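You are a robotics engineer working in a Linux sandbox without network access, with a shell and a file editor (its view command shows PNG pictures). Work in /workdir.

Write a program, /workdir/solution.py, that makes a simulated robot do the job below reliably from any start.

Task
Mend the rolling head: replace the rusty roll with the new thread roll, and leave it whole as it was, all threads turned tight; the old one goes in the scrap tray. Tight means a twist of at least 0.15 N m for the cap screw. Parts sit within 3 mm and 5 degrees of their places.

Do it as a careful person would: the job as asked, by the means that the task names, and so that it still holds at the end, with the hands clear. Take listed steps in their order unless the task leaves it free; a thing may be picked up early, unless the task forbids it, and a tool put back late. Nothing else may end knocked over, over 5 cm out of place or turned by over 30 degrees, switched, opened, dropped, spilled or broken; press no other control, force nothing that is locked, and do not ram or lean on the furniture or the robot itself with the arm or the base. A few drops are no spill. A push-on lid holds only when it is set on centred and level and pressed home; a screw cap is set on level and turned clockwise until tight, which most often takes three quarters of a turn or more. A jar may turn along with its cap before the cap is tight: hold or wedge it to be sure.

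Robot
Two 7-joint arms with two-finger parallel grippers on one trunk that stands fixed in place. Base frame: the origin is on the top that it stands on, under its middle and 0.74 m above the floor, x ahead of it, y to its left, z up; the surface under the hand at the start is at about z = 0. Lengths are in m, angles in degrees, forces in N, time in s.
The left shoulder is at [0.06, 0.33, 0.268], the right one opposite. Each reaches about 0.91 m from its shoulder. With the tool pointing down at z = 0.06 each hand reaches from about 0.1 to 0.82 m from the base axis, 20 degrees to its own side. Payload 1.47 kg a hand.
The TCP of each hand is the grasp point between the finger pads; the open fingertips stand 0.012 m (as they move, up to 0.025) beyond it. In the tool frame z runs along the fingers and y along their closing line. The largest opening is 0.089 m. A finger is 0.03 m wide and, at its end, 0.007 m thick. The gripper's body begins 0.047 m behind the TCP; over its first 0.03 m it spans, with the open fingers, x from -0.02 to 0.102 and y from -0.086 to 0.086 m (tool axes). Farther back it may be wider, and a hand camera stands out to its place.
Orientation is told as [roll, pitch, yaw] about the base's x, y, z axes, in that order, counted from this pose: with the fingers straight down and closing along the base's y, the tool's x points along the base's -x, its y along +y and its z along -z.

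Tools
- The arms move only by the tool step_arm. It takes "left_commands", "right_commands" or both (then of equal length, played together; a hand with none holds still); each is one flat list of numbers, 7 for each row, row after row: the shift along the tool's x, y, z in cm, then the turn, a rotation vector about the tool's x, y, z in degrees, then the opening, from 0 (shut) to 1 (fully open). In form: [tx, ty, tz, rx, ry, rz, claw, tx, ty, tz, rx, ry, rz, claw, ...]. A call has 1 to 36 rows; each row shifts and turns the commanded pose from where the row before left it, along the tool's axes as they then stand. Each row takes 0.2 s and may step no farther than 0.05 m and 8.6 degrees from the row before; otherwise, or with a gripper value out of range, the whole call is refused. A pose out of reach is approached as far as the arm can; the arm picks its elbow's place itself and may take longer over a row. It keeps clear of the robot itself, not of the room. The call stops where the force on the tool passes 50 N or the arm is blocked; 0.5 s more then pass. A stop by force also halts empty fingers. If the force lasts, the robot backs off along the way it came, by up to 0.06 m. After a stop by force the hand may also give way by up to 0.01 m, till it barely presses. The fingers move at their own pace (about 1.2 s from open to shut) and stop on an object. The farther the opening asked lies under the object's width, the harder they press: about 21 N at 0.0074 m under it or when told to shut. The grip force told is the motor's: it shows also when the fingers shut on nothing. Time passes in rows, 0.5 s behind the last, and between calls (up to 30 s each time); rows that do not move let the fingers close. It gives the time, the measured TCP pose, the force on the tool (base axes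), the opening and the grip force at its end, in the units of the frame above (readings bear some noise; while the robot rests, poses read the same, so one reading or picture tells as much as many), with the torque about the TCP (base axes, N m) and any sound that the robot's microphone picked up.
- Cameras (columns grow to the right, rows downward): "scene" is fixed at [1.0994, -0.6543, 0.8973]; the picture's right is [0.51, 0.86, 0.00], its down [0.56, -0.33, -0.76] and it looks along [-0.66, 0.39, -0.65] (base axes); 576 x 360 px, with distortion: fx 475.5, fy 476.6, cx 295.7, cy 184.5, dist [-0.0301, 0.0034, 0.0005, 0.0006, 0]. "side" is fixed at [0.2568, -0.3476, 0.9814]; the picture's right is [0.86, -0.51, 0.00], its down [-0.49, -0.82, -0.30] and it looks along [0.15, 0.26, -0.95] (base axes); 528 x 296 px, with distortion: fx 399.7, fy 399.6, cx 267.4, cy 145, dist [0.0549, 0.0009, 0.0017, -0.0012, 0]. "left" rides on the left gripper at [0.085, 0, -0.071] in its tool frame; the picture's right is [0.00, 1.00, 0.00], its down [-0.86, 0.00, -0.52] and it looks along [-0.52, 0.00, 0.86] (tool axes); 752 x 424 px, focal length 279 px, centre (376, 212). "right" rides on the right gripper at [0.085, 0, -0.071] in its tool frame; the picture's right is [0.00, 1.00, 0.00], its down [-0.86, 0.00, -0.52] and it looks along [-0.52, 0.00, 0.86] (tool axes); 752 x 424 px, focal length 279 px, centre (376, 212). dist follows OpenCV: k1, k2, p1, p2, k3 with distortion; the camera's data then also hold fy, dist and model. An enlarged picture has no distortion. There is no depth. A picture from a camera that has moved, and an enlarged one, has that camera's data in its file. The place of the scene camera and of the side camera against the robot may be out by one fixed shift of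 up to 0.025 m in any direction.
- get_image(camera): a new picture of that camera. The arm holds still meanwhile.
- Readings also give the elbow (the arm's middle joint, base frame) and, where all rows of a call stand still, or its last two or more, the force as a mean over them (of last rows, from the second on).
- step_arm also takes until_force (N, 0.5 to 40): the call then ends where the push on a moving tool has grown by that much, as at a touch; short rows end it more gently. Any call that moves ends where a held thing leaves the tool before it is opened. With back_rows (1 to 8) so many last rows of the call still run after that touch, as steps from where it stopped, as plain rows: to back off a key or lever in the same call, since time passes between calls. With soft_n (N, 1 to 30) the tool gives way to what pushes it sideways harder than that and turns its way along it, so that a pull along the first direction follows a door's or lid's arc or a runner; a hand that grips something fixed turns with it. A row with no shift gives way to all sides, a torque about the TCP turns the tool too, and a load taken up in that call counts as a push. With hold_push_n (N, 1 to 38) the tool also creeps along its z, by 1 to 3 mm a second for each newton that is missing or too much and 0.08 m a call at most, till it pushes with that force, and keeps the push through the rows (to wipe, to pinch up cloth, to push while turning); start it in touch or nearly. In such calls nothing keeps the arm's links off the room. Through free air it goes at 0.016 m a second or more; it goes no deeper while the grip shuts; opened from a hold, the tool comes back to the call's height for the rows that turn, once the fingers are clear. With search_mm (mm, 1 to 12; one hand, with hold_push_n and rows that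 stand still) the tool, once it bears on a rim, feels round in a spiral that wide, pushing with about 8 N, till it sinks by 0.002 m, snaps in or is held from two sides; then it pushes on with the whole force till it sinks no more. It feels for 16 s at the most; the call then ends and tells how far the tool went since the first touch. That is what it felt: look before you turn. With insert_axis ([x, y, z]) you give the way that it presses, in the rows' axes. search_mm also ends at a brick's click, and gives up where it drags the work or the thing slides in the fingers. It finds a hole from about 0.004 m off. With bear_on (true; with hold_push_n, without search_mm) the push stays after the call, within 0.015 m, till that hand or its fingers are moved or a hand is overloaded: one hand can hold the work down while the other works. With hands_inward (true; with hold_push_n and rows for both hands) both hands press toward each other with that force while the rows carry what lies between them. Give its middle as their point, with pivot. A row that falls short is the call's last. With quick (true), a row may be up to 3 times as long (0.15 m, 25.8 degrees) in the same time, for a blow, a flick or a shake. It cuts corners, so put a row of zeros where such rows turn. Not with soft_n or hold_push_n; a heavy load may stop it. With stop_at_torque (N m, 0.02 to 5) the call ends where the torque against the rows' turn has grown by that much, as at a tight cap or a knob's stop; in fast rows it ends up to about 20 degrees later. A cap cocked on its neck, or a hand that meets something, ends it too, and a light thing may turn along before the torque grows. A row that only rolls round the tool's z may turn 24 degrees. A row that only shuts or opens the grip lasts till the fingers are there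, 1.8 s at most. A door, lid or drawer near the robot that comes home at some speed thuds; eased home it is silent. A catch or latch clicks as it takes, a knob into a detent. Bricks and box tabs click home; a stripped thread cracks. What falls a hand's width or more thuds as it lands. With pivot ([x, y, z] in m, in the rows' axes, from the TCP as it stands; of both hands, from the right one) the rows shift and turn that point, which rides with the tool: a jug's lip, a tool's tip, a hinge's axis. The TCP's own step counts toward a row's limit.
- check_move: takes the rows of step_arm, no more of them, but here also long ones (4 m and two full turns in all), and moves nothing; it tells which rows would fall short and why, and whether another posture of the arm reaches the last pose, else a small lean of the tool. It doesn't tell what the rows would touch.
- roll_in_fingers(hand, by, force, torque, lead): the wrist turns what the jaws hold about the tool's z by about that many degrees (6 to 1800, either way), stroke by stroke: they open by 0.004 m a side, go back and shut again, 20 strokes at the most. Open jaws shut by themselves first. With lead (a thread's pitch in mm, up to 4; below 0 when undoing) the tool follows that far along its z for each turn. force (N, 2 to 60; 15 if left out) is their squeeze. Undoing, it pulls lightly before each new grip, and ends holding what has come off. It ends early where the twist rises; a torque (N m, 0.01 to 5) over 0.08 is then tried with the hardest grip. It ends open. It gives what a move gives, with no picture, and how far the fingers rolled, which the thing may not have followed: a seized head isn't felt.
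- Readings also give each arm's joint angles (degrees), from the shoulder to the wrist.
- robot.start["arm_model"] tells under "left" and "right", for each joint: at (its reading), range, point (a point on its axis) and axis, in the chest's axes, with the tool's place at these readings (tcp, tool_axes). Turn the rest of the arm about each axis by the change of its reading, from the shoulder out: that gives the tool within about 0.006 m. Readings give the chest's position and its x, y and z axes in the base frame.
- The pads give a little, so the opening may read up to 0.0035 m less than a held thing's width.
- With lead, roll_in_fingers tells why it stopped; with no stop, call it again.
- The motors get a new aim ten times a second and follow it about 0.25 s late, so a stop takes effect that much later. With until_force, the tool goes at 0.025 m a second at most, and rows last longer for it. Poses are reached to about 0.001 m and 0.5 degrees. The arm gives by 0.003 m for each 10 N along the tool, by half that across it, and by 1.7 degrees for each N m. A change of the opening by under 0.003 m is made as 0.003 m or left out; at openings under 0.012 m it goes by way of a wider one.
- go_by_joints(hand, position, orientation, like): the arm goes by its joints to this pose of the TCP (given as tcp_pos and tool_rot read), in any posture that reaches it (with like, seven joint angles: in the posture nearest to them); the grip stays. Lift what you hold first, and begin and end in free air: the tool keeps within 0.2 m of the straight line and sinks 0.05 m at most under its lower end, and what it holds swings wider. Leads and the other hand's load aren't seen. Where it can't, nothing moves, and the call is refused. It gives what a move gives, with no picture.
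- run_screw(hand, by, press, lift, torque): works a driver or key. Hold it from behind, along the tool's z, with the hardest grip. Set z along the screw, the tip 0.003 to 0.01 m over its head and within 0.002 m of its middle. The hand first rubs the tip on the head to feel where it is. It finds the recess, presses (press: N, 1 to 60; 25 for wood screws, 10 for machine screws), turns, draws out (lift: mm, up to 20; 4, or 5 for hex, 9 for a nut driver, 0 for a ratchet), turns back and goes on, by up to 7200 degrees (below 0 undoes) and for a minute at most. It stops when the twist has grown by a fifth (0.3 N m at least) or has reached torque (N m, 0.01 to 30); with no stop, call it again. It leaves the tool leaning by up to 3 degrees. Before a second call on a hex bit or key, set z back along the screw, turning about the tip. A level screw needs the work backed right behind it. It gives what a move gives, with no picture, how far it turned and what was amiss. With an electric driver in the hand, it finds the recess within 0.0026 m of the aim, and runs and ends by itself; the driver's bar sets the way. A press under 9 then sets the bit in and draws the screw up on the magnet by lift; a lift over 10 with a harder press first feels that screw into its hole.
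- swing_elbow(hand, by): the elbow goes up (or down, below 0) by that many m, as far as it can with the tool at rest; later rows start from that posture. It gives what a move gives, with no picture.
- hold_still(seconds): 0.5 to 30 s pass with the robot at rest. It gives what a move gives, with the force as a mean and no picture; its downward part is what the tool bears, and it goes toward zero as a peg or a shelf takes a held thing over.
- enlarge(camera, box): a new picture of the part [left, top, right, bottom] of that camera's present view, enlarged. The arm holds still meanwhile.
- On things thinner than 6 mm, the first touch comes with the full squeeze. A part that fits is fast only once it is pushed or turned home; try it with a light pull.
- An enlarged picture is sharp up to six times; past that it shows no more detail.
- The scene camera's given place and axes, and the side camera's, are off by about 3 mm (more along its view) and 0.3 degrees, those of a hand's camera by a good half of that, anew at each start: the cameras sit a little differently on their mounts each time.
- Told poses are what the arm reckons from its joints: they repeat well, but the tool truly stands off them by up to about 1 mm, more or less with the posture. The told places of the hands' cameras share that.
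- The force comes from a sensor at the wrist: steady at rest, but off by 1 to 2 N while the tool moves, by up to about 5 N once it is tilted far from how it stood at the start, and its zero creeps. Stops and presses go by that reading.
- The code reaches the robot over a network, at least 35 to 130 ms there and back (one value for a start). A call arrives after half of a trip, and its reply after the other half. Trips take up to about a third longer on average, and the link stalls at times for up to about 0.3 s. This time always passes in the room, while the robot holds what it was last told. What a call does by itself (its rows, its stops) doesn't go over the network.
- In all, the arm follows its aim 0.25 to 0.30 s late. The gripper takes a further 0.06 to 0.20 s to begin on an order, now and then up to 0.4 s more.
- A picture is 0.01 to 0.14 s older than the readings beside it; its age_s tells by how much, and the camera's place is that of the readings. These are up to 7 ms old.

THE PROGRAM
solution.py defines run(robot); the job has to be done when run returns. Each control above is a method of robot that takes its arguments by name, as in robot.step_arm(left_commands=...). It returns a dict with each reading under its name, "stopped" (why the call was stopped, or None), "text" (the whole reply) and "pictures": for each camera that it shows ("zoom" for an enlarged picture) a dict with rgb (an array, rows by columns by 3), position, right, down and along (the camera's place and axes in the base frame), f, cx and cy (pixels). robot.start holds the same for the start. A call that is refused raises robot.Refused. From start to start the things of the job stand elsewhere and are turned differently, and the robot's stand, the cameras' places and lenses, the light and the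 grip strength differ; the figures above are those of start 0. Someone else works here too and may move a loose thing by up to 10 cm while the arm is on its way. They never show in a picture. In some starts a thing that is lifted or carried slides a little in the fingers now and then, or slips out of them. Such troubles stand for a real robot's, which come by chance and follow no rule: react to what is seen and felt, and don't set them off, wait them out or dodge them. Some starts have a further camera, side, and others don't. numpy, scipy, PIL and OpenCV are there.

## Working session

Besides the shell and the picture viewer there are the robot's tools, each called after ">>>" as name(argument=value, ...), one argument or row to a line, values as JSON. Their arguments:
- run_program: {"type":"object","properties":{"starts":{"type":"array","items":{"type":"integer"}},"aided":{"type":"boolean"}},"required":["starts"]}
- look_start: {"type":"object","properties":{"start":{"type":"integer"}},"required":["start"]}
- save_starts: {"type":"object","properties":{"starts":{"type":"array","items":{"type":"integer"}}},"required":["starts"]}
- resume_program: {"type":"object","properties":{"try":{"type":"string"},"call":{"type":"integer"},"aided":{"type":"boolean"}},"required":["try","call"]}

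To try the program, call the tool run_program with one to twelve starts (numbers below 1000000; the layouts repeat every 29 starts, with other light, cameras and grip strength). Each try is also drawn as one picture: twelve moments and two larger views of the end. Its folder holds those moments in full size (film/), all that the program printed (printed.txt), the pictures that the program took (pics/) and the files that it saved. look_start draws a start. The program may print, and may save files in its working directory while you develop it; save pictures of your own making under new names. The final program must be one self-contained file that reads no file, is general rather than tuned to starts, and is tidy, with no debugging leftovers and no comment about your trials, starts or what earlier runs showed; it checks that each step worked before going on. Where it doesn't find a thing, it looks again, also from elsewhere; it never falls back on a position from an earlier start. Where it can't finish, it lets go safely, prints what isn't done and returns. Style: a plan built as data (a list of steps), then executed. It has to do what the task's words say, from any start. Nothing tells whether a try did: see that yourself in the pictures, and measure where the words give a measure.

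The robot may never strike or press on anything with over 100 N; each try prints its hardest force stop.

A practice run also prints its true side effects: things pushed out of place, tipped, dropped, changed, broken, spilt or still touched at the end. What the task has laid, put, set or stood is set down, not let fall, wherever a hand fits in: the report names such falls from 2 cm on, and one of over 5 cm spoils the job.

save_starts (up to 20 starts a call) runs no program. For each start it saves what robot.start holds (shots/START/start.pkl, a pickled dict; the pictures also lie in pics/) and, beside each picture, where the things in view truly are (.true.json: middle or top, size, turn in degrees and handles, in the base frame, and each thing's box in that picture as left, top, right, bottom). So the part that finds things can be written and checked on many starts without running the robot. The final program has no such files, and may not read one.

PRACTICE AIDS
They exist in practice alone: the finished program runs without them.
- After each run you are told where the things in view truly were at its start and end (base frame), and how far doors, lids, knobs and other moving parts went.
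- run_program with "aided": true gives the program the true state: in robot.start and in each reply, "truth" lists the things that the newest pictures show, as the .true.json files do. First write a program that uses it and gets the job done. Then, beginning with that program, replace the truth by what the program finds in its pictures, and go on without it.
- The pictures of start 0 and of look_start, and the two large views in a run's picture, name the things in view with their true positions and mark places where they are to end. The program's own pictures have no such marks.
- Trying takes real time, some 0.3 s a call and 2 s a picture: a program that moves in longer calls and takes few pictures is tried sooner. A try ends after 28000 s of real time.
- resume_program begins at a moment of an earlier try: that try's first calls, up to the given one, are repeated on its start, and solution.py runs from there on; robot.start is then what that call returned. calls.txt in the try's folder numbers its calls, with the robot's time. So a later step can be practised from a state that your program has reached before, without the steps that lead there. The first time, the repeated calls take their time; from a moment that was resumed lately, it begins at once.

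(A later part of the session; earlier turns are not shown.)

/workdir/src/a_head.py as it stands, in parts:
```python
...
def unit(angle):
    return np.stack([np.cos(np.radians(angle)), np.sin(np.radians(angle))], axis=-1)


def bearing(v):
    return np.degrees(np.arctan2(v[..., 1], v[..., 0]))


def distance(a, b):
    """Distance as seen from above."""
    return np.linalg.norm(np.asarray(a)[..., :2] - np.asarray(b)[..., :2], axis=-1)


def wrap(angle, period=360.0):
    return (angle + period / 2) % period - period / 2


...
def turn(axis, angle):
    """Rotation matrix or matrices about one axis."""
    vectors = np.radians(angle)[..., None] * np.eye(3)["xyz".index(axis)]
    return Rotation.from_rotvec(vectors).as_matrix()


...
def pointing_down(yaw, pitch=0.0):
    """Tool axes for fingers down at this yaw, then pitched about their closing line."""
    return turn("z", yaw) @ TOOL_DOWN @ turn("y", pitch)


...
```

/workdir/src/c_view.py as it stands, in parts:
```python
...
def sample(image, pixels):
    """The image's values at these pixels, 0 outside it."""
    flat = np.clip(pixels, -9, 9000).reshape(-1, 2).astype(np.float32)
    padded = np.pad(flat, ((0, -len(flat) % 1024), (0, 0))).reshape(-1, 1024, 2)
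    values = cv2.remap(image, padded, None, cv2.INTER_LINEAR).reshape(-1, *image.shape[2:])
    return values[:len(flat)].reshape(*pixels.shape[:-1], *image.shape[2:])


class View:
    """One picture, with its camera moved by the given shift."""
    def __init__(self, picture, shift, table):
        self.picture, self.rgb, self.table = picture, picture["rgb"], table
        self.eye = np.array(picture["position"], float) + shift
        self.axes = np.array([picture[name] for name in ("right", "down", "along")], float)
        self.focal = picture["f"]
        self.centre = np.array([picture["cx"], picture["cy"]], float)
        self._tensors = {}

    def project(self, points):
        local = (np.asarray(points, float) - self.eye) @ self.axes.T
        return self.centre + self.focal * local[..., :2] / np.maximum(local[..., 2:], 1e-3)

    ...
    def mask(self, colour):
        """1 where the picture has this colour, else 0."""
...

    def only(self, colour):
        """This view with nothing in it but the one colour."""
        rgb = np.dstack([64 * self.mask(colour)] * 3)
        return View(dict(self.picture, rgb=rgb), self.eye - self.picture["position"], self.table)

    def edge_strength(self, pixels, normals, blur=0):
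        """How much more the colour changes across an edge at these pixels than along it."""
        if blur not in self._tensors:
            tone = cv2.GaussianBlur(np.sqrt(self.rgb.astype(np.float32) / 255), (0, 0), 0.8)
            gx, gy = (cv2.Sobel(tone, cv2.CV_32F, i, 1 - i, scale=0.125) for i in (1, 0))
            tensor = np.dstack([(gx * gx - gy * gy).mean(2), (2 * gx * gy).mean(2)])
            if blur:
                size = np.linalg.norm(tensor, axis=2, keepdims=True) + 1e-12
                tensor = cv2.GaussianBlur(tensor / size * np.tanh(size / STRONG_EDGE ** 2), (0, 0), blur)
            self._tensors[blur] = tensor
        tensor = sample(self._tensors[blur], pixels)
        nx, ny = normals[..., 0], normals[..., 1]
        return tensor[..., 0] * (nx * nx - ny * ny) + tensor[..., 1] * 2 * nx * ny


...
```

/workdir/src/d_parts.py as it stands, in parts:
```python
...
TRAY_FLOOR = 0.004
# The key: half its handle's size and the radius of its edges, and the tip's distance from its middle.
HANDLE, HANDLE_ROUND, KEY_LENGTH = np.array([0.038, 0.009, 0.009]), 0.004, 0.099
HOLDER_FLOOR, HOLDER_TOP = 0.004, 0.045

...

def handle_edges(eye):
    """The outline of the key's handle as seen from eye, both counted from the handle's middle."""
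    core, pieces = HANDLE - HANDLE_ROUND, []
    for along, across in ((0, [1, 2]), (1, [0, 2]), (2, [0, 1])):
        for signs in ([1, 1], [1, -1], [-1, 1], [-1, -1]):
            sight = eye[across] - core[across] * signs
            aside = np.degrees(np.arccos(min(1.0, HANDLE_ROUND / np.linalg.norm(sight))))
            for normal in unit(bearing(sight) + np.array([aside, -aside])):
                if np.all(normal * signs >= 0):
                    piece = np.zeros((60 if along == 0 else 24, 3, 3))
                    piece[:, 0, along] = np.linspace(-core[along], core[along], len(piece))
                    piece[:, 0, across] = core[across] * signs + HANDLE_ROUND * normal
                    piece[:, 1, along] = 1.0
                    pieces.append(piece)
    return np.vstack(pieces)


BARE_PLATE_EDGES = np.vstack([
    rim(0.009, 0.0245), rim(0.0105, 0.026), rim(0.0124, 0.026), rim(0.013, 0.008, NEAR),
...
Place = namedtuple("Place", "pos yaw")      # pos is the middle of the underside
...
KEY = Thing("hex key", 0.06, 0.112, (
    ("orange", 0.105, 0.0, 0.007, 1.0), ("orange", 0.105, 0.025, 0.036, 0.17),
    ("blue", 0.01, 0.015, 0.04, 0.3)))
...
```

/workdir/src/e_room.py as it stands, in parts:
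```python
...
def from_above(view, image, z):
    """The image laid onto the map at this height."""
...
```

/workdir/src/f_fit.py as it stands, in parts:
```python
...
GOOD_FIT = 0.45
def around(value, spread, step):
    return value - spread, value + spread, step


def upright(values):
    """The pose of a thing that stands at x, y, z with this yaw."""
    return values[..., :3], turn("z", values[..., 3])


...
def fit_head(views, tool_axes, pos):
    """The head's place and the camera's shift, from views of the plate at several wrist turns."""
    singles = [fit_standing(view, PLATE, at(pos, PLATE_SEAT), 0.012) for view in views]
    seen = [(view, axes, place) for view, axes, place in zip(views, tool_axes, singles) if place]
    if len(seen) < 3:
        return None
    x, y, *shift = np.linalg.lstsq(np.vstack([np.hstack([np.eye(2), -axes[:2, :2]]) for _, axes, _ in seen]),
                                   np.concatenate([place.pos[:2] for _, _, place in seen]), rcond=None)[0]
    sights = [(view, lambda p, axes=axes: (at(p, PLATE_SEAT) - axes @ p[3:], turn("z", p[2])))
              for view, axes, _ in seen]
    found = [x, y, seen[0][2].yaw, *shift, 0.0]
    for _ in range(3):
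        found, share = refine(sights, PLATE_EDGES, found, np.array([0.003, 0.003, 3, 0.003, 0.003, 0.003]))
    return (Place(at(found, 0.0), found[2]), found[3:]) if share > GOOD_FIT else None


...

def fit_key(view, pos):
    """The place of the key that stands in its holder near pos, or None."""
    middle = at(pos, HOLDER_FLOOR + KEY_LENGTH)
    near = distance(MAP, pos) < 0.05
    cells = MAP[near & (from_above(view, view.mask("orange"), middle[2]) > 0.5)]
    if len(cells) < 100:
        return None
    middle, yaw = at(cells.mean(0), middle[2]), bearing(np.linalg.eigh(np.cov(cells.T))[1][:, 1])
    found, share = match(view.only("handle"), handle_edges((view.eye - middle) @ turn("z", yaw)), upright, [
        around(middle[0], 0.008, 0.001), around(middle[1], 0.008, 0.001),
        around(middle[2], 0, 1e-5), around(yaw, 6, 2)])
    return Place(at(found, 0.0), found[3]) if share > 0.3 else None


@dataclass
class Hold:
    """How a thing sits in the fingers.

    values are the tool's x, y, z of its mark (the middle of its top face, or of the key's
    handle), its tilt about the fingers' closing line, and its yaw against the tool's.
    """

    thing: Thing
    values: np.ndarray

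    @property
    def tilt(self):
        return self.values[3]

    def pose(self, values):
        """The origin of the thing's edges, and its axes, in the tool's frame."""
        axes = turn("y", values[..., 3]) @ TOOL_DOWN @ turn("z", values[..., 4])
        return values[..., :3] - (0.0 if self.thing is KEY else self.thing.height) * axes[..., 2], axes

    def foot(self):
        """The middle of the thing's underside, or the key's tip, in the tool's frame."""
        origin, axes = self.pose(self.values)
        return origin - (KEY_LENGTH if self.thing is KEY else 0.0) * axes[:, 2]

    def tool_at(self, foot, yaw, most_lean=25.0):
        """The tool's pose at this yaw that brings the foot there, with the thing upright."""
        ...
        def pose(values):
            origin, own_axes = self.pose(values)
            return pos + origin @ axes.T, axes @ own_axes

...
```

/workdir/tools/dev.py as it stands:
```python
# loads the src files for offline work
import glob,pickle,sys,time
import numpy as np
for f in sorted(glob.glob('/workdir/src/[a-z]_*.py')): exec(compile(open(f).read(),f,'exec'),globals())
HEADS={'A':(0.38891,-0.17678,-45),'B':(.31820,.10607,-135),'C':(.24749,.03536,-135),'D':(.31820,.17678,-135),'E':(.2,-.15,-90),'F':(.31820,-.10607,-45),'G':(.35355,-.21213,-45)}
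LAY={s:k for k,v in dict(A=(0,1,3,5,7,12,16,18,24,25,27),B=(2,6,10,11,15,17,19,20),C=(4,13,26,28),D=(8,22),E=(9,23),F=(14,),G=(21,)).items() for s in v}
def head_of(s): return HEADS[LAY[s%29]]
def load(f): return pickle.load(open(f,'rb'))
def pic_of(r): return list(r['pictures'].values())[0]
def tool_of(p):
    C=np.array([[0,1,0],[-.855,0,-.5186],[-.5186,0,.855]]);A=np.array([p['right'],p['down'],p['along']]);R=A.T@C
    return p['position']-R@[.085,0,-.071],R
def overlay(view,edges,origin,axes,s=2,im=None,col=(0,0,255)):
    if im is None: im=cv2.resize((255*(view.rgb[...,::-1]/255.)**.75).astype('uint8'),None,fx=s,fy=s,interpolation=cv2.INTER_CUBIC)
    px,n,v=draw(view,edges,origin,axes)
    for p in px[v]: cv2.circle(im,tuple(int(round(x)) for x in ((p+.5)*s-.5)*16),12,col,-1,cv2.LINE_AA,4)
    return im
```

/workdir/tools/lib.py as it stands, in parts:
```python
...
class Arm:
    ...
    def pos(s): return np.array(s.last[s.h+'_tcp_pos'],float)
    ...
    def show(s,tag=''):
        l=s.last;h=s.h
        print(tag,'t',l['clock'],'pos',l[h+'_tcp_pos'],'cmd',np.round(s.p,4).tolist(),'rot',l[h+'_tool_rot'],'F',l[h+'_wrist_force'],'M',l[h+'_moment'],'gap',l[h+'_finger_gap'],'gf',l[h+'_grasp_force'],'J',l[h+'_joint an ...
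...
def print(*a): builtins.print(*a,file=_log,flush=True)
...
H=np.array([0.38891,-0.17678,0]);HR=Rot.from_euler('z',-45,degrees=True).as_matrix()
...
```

View /workdir/view/t.png

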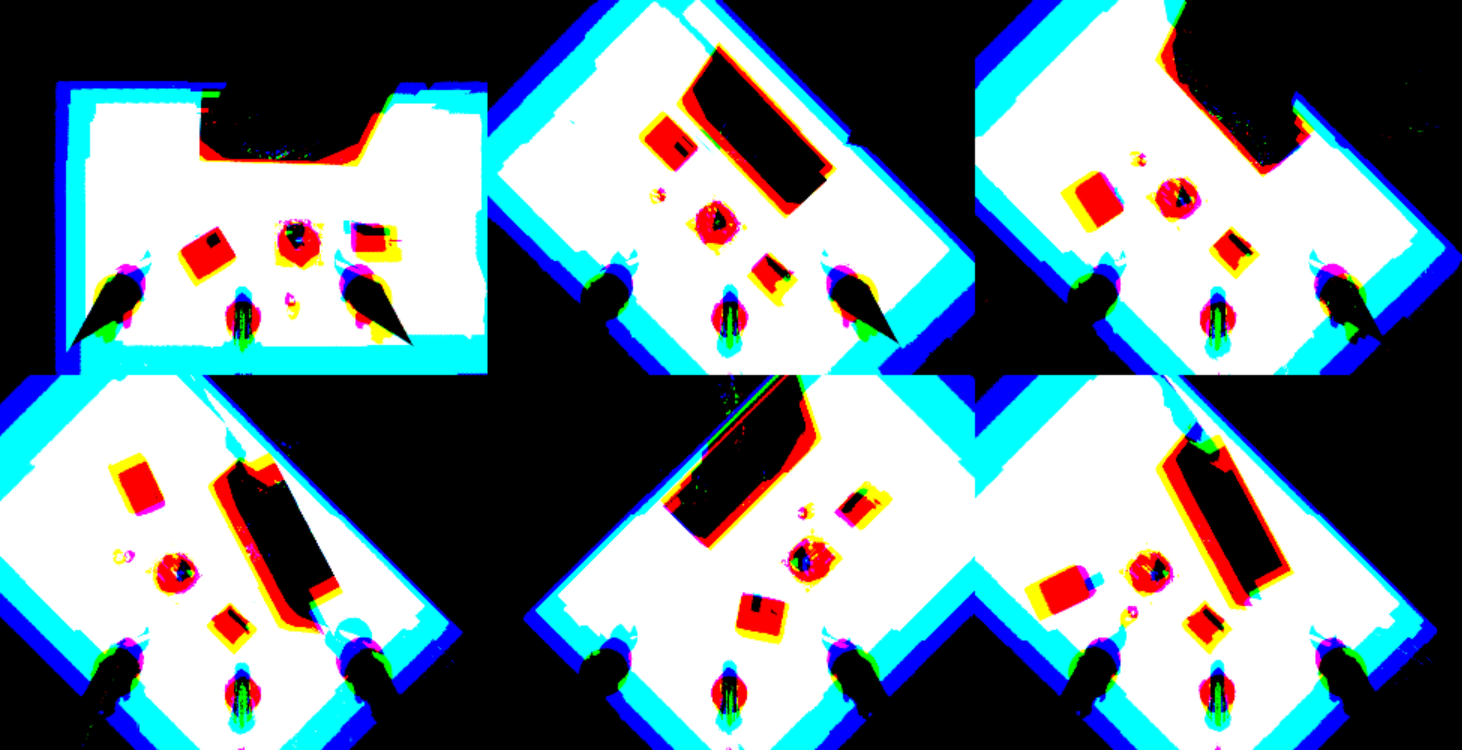

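```bash
cd /workdir && sed -i 's/at(pos, PLATE_SEAT), 0.012) for view in views\]/at(pos, PLATE_SEAT), 0.012, (0.0, 0.0, 0.003)) for view in views]/' src/f_fit.py && cat > tools/k2.py <<'E'
exec(open('/workdir/tools/dev.py').read())
ims=[];cal={}
for s in (9,4,6,8,12,16,21,13,15,22):
    pics=[pic_of(load(f'runs/015_start{s}/h{i}.pkl')) for i in range(4)];H=head_of(s);V=[View(p,0,None) for p in pics];TR=[tool_of(p)[1] for p in pics]
    head,sh=fit_head(V,TR,np.array(H[:2])+[.004,-.003]);cal[s]=sh;print(s,np.round(sh*1e3,1),end='')
    if s in (4,6,21):
        p=pic_of(load(f'runs/015_start{s}/kk1.pkl'));pos,R=tool_of(p);v=View(p,R@sh,None);h=Hold(KEY,np.zeros(5));og,ax=h.pose(h.values)
        e=handle_edges(((v.eye-pos)@R-og)@ax)[::3]
        ims.append(overlay(v,e,pos+R@og,R@ax,4)[4*170:4*410,4*335:4*415]);ims.append(overlay(v.only('handle'),e,pos+R@og,R@ax,4)[4*170:4*410,4*335:4*415])
cv2.imwrite('view/t.png',np.hstack(ims));pickle.dump(cal,open('view/cal.pkl','wb'))
E
sed -i 's/cv2.resize((255\*(view.rgb\[...,::-1\]\/255.)\*\*.75)/cv2.resize((255*(view.rgb[...,::-1]\/255.)**.7)/' tools/dev.py; python3 tools/k2.py
```

```text
9 [0.4 1.1 1.2]4 [ 0.7 -0.9 -1.1]6 [-0.9 -0.2  2.5]Traceback (most recent call last):
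  File "/workdir/tools/k2.py", line 5, in <module>
    head,sh=fit_head(V,TR,np.array(H[:2])+[.004,-.003]);cal[s]=sh;print(s,np.round(sh*1e3,1),end='')
    ^^^^^^^
TypeError: cannot unpack non-iterable NoneType object
```

View /workdir/view/t.png

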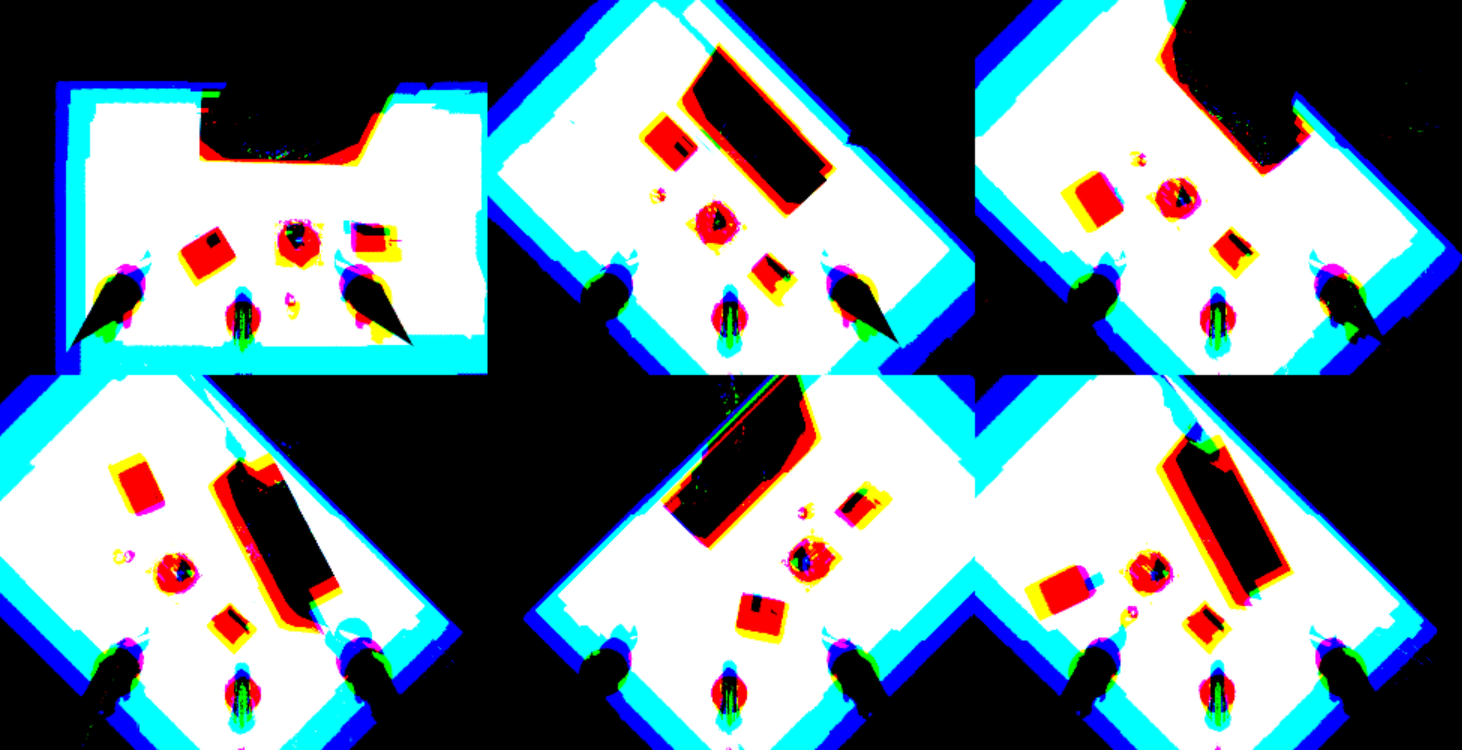

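```bash
cd /workdir && python3 - <<'E'
s=open('src/f_fit.py').read()
old=s[s.index('    x, y, *shift = np'):s.index('    sights = [(view, lambda')]
new='''    x, y, *shift = np.linalg.lstsq(np.vstack([np.hstack([np.eye(3, 2), -axes]) for _, axes, _ in seen]),
                                   np.concatenate([place.pos - PLATE_SEAT * UP for _, _, place in seen]),
                                   rcond=None)[0]
'''
s=s.replace(old,new).replace('*shift, 0.0]','*shift]').replace('(0.0, 0.0, 0.003)) for view','(-0.003, 0.003, 0.003)) for view')
open('src/f_fit.py','w').write(s)
E
cat > tools/k3.py <<'E'
exec(open('/workdir/tools/dev.py').read())
_m=match
def match(*a):
    r=_m(*a);print('   ',np.round(r[0][:3]*1e3,1),r[0][3].round(1),round(r[1],2));return r
for s in (8,16):
    t=time.time();pics=[pic_of(load(f'runs/015_start{s}/h{i}.pkl')) for i in range(4)];H=head_of(s);V=[View(p,0,None) for p in pics];TR=[tool_of(p)[1] for p in pics]
    print(fit_head(V,TR,np.array(H[:2])+[.004,-.003]),time.time()-t)
E
python3 tools/k3.py && rm view/t.png && python3 tools/k2.py
```

```text
    [316.  178.5  77.9] 15.0 0.89
    [319.4 179.4  78.1] 14.8 0.93
    [321.2 176.2  78.1] 14.8 0.88
    [318.3 174.   78.2] 14.9 0.85
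(Place(pos=array([0.3184314 , 0.17688292, 0.        ]), yaw=np.float64(14.846921901749024)), array([-0.00158233,  0.0024075 ,  0.00218272])) 4.5821874141693115
    [ 390.7 -177.    79. ] 105.0 0.91
    [ 390.7 -178.2   79.4] 105.0 0.91
    [ 389.  -178.6   79.4] 105.0 0.85
    [ 388.3 -177.3   79.3] 104.9 0.84
(Place(pos=array([ 0.38961041, -0.17761972,  0.        ]), yaw=np.float64(104.98591557030741)), array([ 0.00024129, -0.00119891,  0.00331498])) 4.077458620071411
9 [0.4 1.1 1.2]4 [ 0.7 -0.9 -1.1]6 [-0.9 -0.2  2.5]8 [-1.6  2.4  2.2]12 [-1.1  0.2 -2.9]16 [ 0.2 -1.2  3.3]21 [-0.7  0.2 -1.1]13 [-0.  -1.2 -0.8]15 [1.5 0.9 0.7]22 [-0.9 -0.9 -1.3]
```

View /workdir/view/t.png

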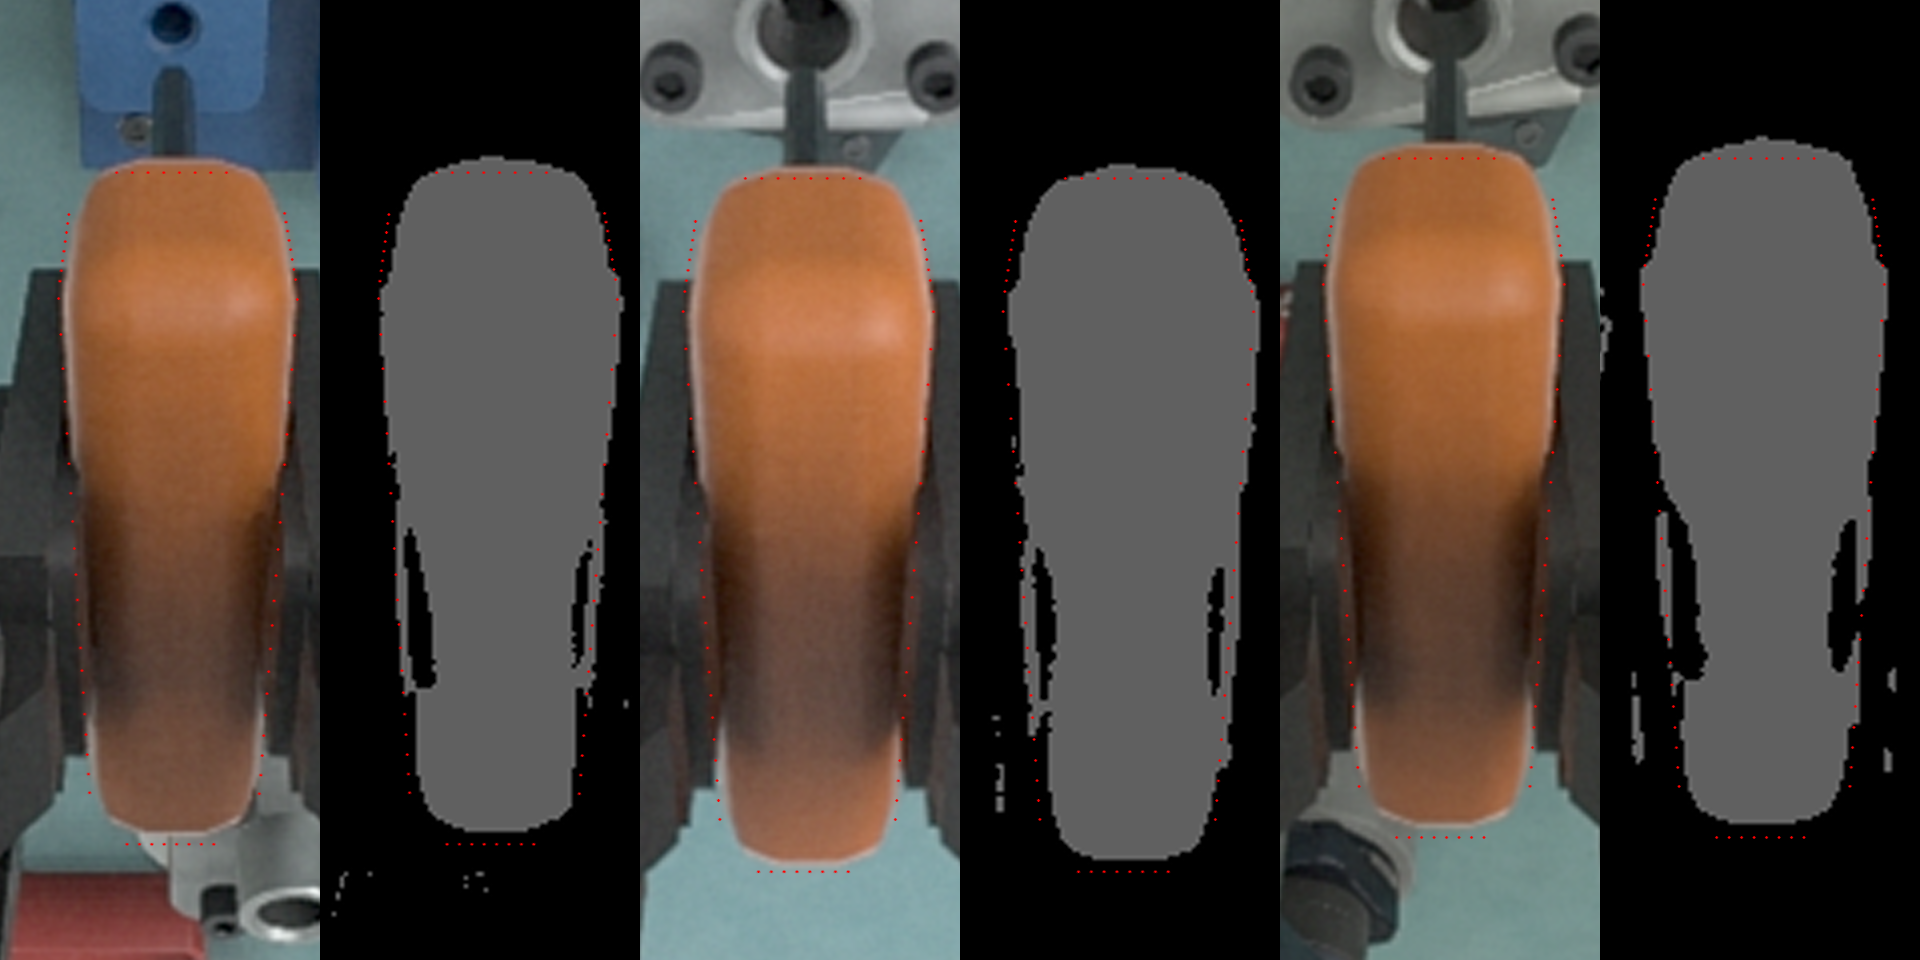

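```bash
cd /workdir && python3 - <<'E'
s=open('src/d_parts.py').read()
s=s[:s.index('def handle_edges')]+s[s.index('BARE_PLATE_EDGES = np'):]
s=s.replace('''# The key: half its handle's size and the radius of its edges, and the tip's distance from its middle.
HANDLE, HANDLE_ROUND, KEY_LENGTH = np.array([0.038, 0.009, 0.009]), 0.004, 0.099
''','''# The key, from the middle of its handle: the way to its tip, and the three corners that a hand
# camera sees it end at (tip, near and far end of the handle), as along, down and rounding radius.
KEY_LENGTH = 0.099
KEY_CORNERS = np.array([[0.0022, 0.0982, 0.0008], [0.034, 0.005, 0.004], [-0.034, -0.005, 0.004]])
''')
open('src/d_parts.py','w').write(s)
s=open('src/c_view.py').read()
s=s[:s.index('    def only(')]+s[s.index('    def edge_strength'):]
s=s.replace('self.picture, self.rgb, self.table = picture, picture["rgb"], table','self.rgb, self.table = picture["rgb"], table')
open('src/c_view.py','w').write(s)
s=open('src/f_fit.py').read()
s=s[:s.index('def fit_key')]+'''def fit_key(view, pos):
    """The place of the key that stands in its holder near pos, or None."""
    handle = from_above(view, view.mask("handle"), HOLDER_FLOOR + KEY_LENGTH) > 0.5
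    patches, _ = ndimage.label(handle)
    near = patches[handle & (distance(MAP, pos) < 0.015)]
    cells = MAP[patches == np.bincount(near).argmax()] if len(near) else []
    if not 0.001 < len(cells) * CELL ** 2 < 0.003:
        return None
    return Place(at(cells.mean(0), 0.0), bearing(np.linalg.eigh(np.cov(cells.T))[1][:, 1]))


@dataclass
class Hold:
    """How a thing sits in the fingers.

    values are the tool's x, y, z of the middle of its top face, its tilt about the fingers'
    closing line, and its yaw against the tool's.
    """

    thing: Thing
    values: np.ndarray

    @property
    def tilt(self):
        return self.values[3]

    @property
    def length(self):
        return self.thing.height

    def pose(self, values):
        """The middle of the thing's underside, and its axes, in the tool's frame."""
        axes = turn("y", values[..., 3]) @ TOOL_DOWN @ turn("z", values[..., 4])
        return values[..., :3] - self.length * axes[..., 2], axes

    def tool_at(self, foot, yaw):
        """The tool's pose at this yaw that brings the thing's underside to foot, upright."""
        axes = pointing_down(yaw, -np.clip(self.tilt, -25, 25))
        return foot - axes @ self.pose(self.values)[0], axes

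    def measure(self, view, pos, axes):
        """Take the values from this view, with the tool at pos; False if the thing is not seen."""
        def pose(values):
            origin, own_axes = self.pose(values)
            return pos + origin @ axes.T, axes @ own_axes

        x, _, z, tilt, spin = self.values
        y_range, spin_range = around(0, 0, 0.0003), around(spin, 0, 1.0 if self.thing.period else 1e-3)
        fits = []
        for x_range, z_range, tilt_range in (
                (around(x, 0.002, 0.001), around(z, 0.002, 0.001), around(tilt, 2, 2)),
                (around(x, 0.012, 0.0015), (z - 0.006, z + 0.024, 0.0015), around(0, 42, 3.5))):
            fits.append(match(view, self.thing.edges, pose, [x_range, y_range, z_range, tilt_range, spin_range]))
            if fits[-1][1] > 0.7:
                break
        values, share = max(fits, key=lambda fit: fit[1])
        if share > GOOD_FIT:
            self.values = values
        return share > GOOD_FIT


class KeyHold(Hold):
    """The key in the fingers; the values tell of the middle of its handle."""

    length = KEY_LENGTH

    def measure(self, view, pos, axes):
        """Solve for the key's pose from the angles at which its tip and its handle's ends show."""
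        eye = ((view.eye - pos) @ axes)[[0, 2]]
        angles = np.arange(8.0, 68.0, 0.03)
        x, z = (eye + 0.18 * unit(90 + angles)).T

        def strip(image, *offsets):
            points = np.array([np.column_stack([x, np.full_like(x, y), z]) for y in offsets])
            return sample(image, view.project(pos + points @ axes.T)).mean(0)

        middle, tone = np.linspace(-0.0015, 0.0015, 7), np.sqrt(view.rgb.astype(np.float32))
        runs, count = ndimage.label(ndimage.binary_closing(strip(view.mask("handle"), *middle) > 0.5, np.ones(40)))
        if not count:
            return False
        handle = np.flatnonzero(runs == np.bincount(runs)[1:].argmax() + 1)
        change = np.linalg.norm(ndimage.gaussian_filter1d(strip(tone, *middle), 3, axis=0, order=1), axis=1)
        near, far = (np.argmax(change * (np.abs(np.arange(len(angles)) - end) < 20)) for end in handle[[0, -1]])
        shade = (strip(tone, *middle)[:, 1] / (strip(tone, -0.007, -0.006, 0.006, 0.007)[:, 1] + 1e-3))[:max(0, near - 20)]
        if len(shade) < 100 or shade[-20:].mean() > 0.85:
            return False
        beyond = np.flatnonzero(shade > (1 + shade[-20:].mean()) / 2)
        if not len(beyond):
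            return False
        seen = angles[[beyond[-1], near, far]]

        def misses(values):
            sights = values[:2] + KEY_CORNERS[:, :2] @ turn("z", values[2])[:2, :2] - eye
            rounding = np.degrees(KEY_CORNERS[:, 2] / np.linalg.norm(sights, axis=1))
            return bearing(sights) - 90 + rounding * [-1, -1, 1] - seen

        fit = least_squares(misses, self.values[[0, 2, 3]], x_scale=[0.001, 0.001, 1.0])
        if fit.cost > 1e-3 or abs(fit.x[0]) > 0.015 or not -0.02 < fit.x[1] < 0.036:
            return False
        self.values[[0, 2, 3]] = fit.x
        return True
'''
open('src/f_fit.py','w').write(s)
E
cat > tools/k1.py <<'E'
exec(open('/workdir/tools/dev.py').read())
cal=load('view/cal.pkl')
for s in (9,4,6,8,12,16,21,13,15,22):
    sh=cal[s];r=load(f'runs/015_start{s}/k1.pkl');p=pic_of(r);pos,R=tool_of(p);v=View(p,R@sh,None);k=fit_key(v,pos[:2]+[.004,0])
    print(s,'key',k and (np.round((k.pos-pos)@R*1e3,1)[:2],round(float(wrap(k.yaw-head_of(s)[2],180)),1)),end=' ')
    h=KeyHold(KEY,np.zeros(5));o=[]
    for i in range(10):
        r=load(f'runs/015_start{s}/kk{i}.pkl');p=pic_of(r);pos,R=tool_of(p);v=View(p,R@sh,None);ok=h.measure(v,pos,R)
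        if ok and (len(o)<3 or i>7): o.append('%d:%.1f %.1f %.1f tip %.1f'%(i,*h.values[[0,2]]*1e3,h.tilt,h.pose(h.values)[0][0]*1e3))
    print(' | '.join(o))
E
time python3 tools/k1.py
```

```text
9 key (array([-2.9, -1. ]), 0.0) 0:0.8 -0.5 -1.2 tip -1.2 | 1:0.7 -0.2 -1.1 tip -1.2 | 2:0.1 0.6 -1.0 tip -1.6 | 8:0.2 0.6 -1.0 tip -1.5 | 9:0.8 -0.3 -1.1 tip -1.2
4 key (array([25.1,  1.2]), -0.1) 0:0.5 1.4 -0.7 tip -0.7 | 1:0.5 1.4 -0.7 tip -0.7 | 2:0.4 1.5 -0.7 tip -0.8 | 8:0.4 1.5 -0.7 tip -0.8 | 9:0.4 1.5 -0.7 tip -0.8
6 key (array([-2.6, -0.8]), -0.1) 0:-0.1 1.7 -0.9 tip -1.8 | 1:6.4 -5.7 6.2 tip 17.1 | 2:-0.1 1.6 -0.7 tip -1.4 | 8:-0.1 1.6 -0.8 tip -1.5 | 9:6.7 -6.0 6.5 tip 17.9
8 key (array([-0.9, -0.3]), -0.1) 0:0.0 1.3 -0.6 tip -1.1 | 1:2.5 2.6 3.3 tip 8.1 | 2:-0.1 5.4 -0.4 tip -0.8 | 8:-0.6 6.5 -0.4 tip -1.3 | 9:2.5 2.6 3.3 tip 8.2
12 key (array([-0.4, -1.3]), 0.0) 0:0.1 0.7 -1.4 tip -2.3 | 1:7.7 -8.9 6.7 tip 19.3 | 2:0.2 0.6 -1.2 tip -1.9 | 8:-0.9 8.3 -1.1 tip -2.8 | 9:4.7 1.2 5.8 tip 14.7
16 key (array([-1. , -1.2]), -0.0) 0:1.0 19.8 -1.7 tip -1.9 | 1:5.7 12.7 4.0 tip 12.6 | 2:1.1 19.5 -1.5 tip -1.4 | 9:4.5 20.2 0.3 tip 5.0
21 key (array([-1.2,  0.8]), -0.1) 0:0.7 0.9 -1.0 tip -1.0 | 1:2.4 -0.7 1.7 tip 5.3 | 2:0.7 1.0 -1.0 tip -1.1 | 8:0.7 0.9 -0.9 tip -1.0 | 9:6.8 -5.9 6.6 tip 18.2
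13 key (array([15.5,  0.9]), 0.6) 0:-4.4 7.4 -6.9 tip -16.2 | 1:-1.6 4.0 -3.1 tip -6.9 | 2:-1.6 4.0 -3.1 tip -6.9 | 8:0.4 1.7 -0.6 tip -0.7 | 9:3.0 -1.3 2.4 tip 7.0
15 key (array([-1.6, -2.8]), 0.1) 0:0.8 1.3 -1.5 tip -1.8 | 1:7.8 -6.2 6.5 tip 19.1 | 2:1.5 0.2 -1.3 tip -0.8 | 8:1.0 4.4 -1.3 tip -1.3 | 9:6.9 -2.2 5.8 tip 17.0
22 key (array([-1.1, -0.5]), 0.1) 0:-0.4 1.5 -0.7 tip -1.5 | 1:6.7 -6.7 7.0 tip 18.7 | 2:-0.3 1.5 -0.6 tip -1.4 | 8:-0.2 1.3 -0.6 tip -1.3 | 9:6.4 -6.4 6.6 tip 17.7
real	0m3.733s
user	0m3.692s
sys	0m0.243s
```

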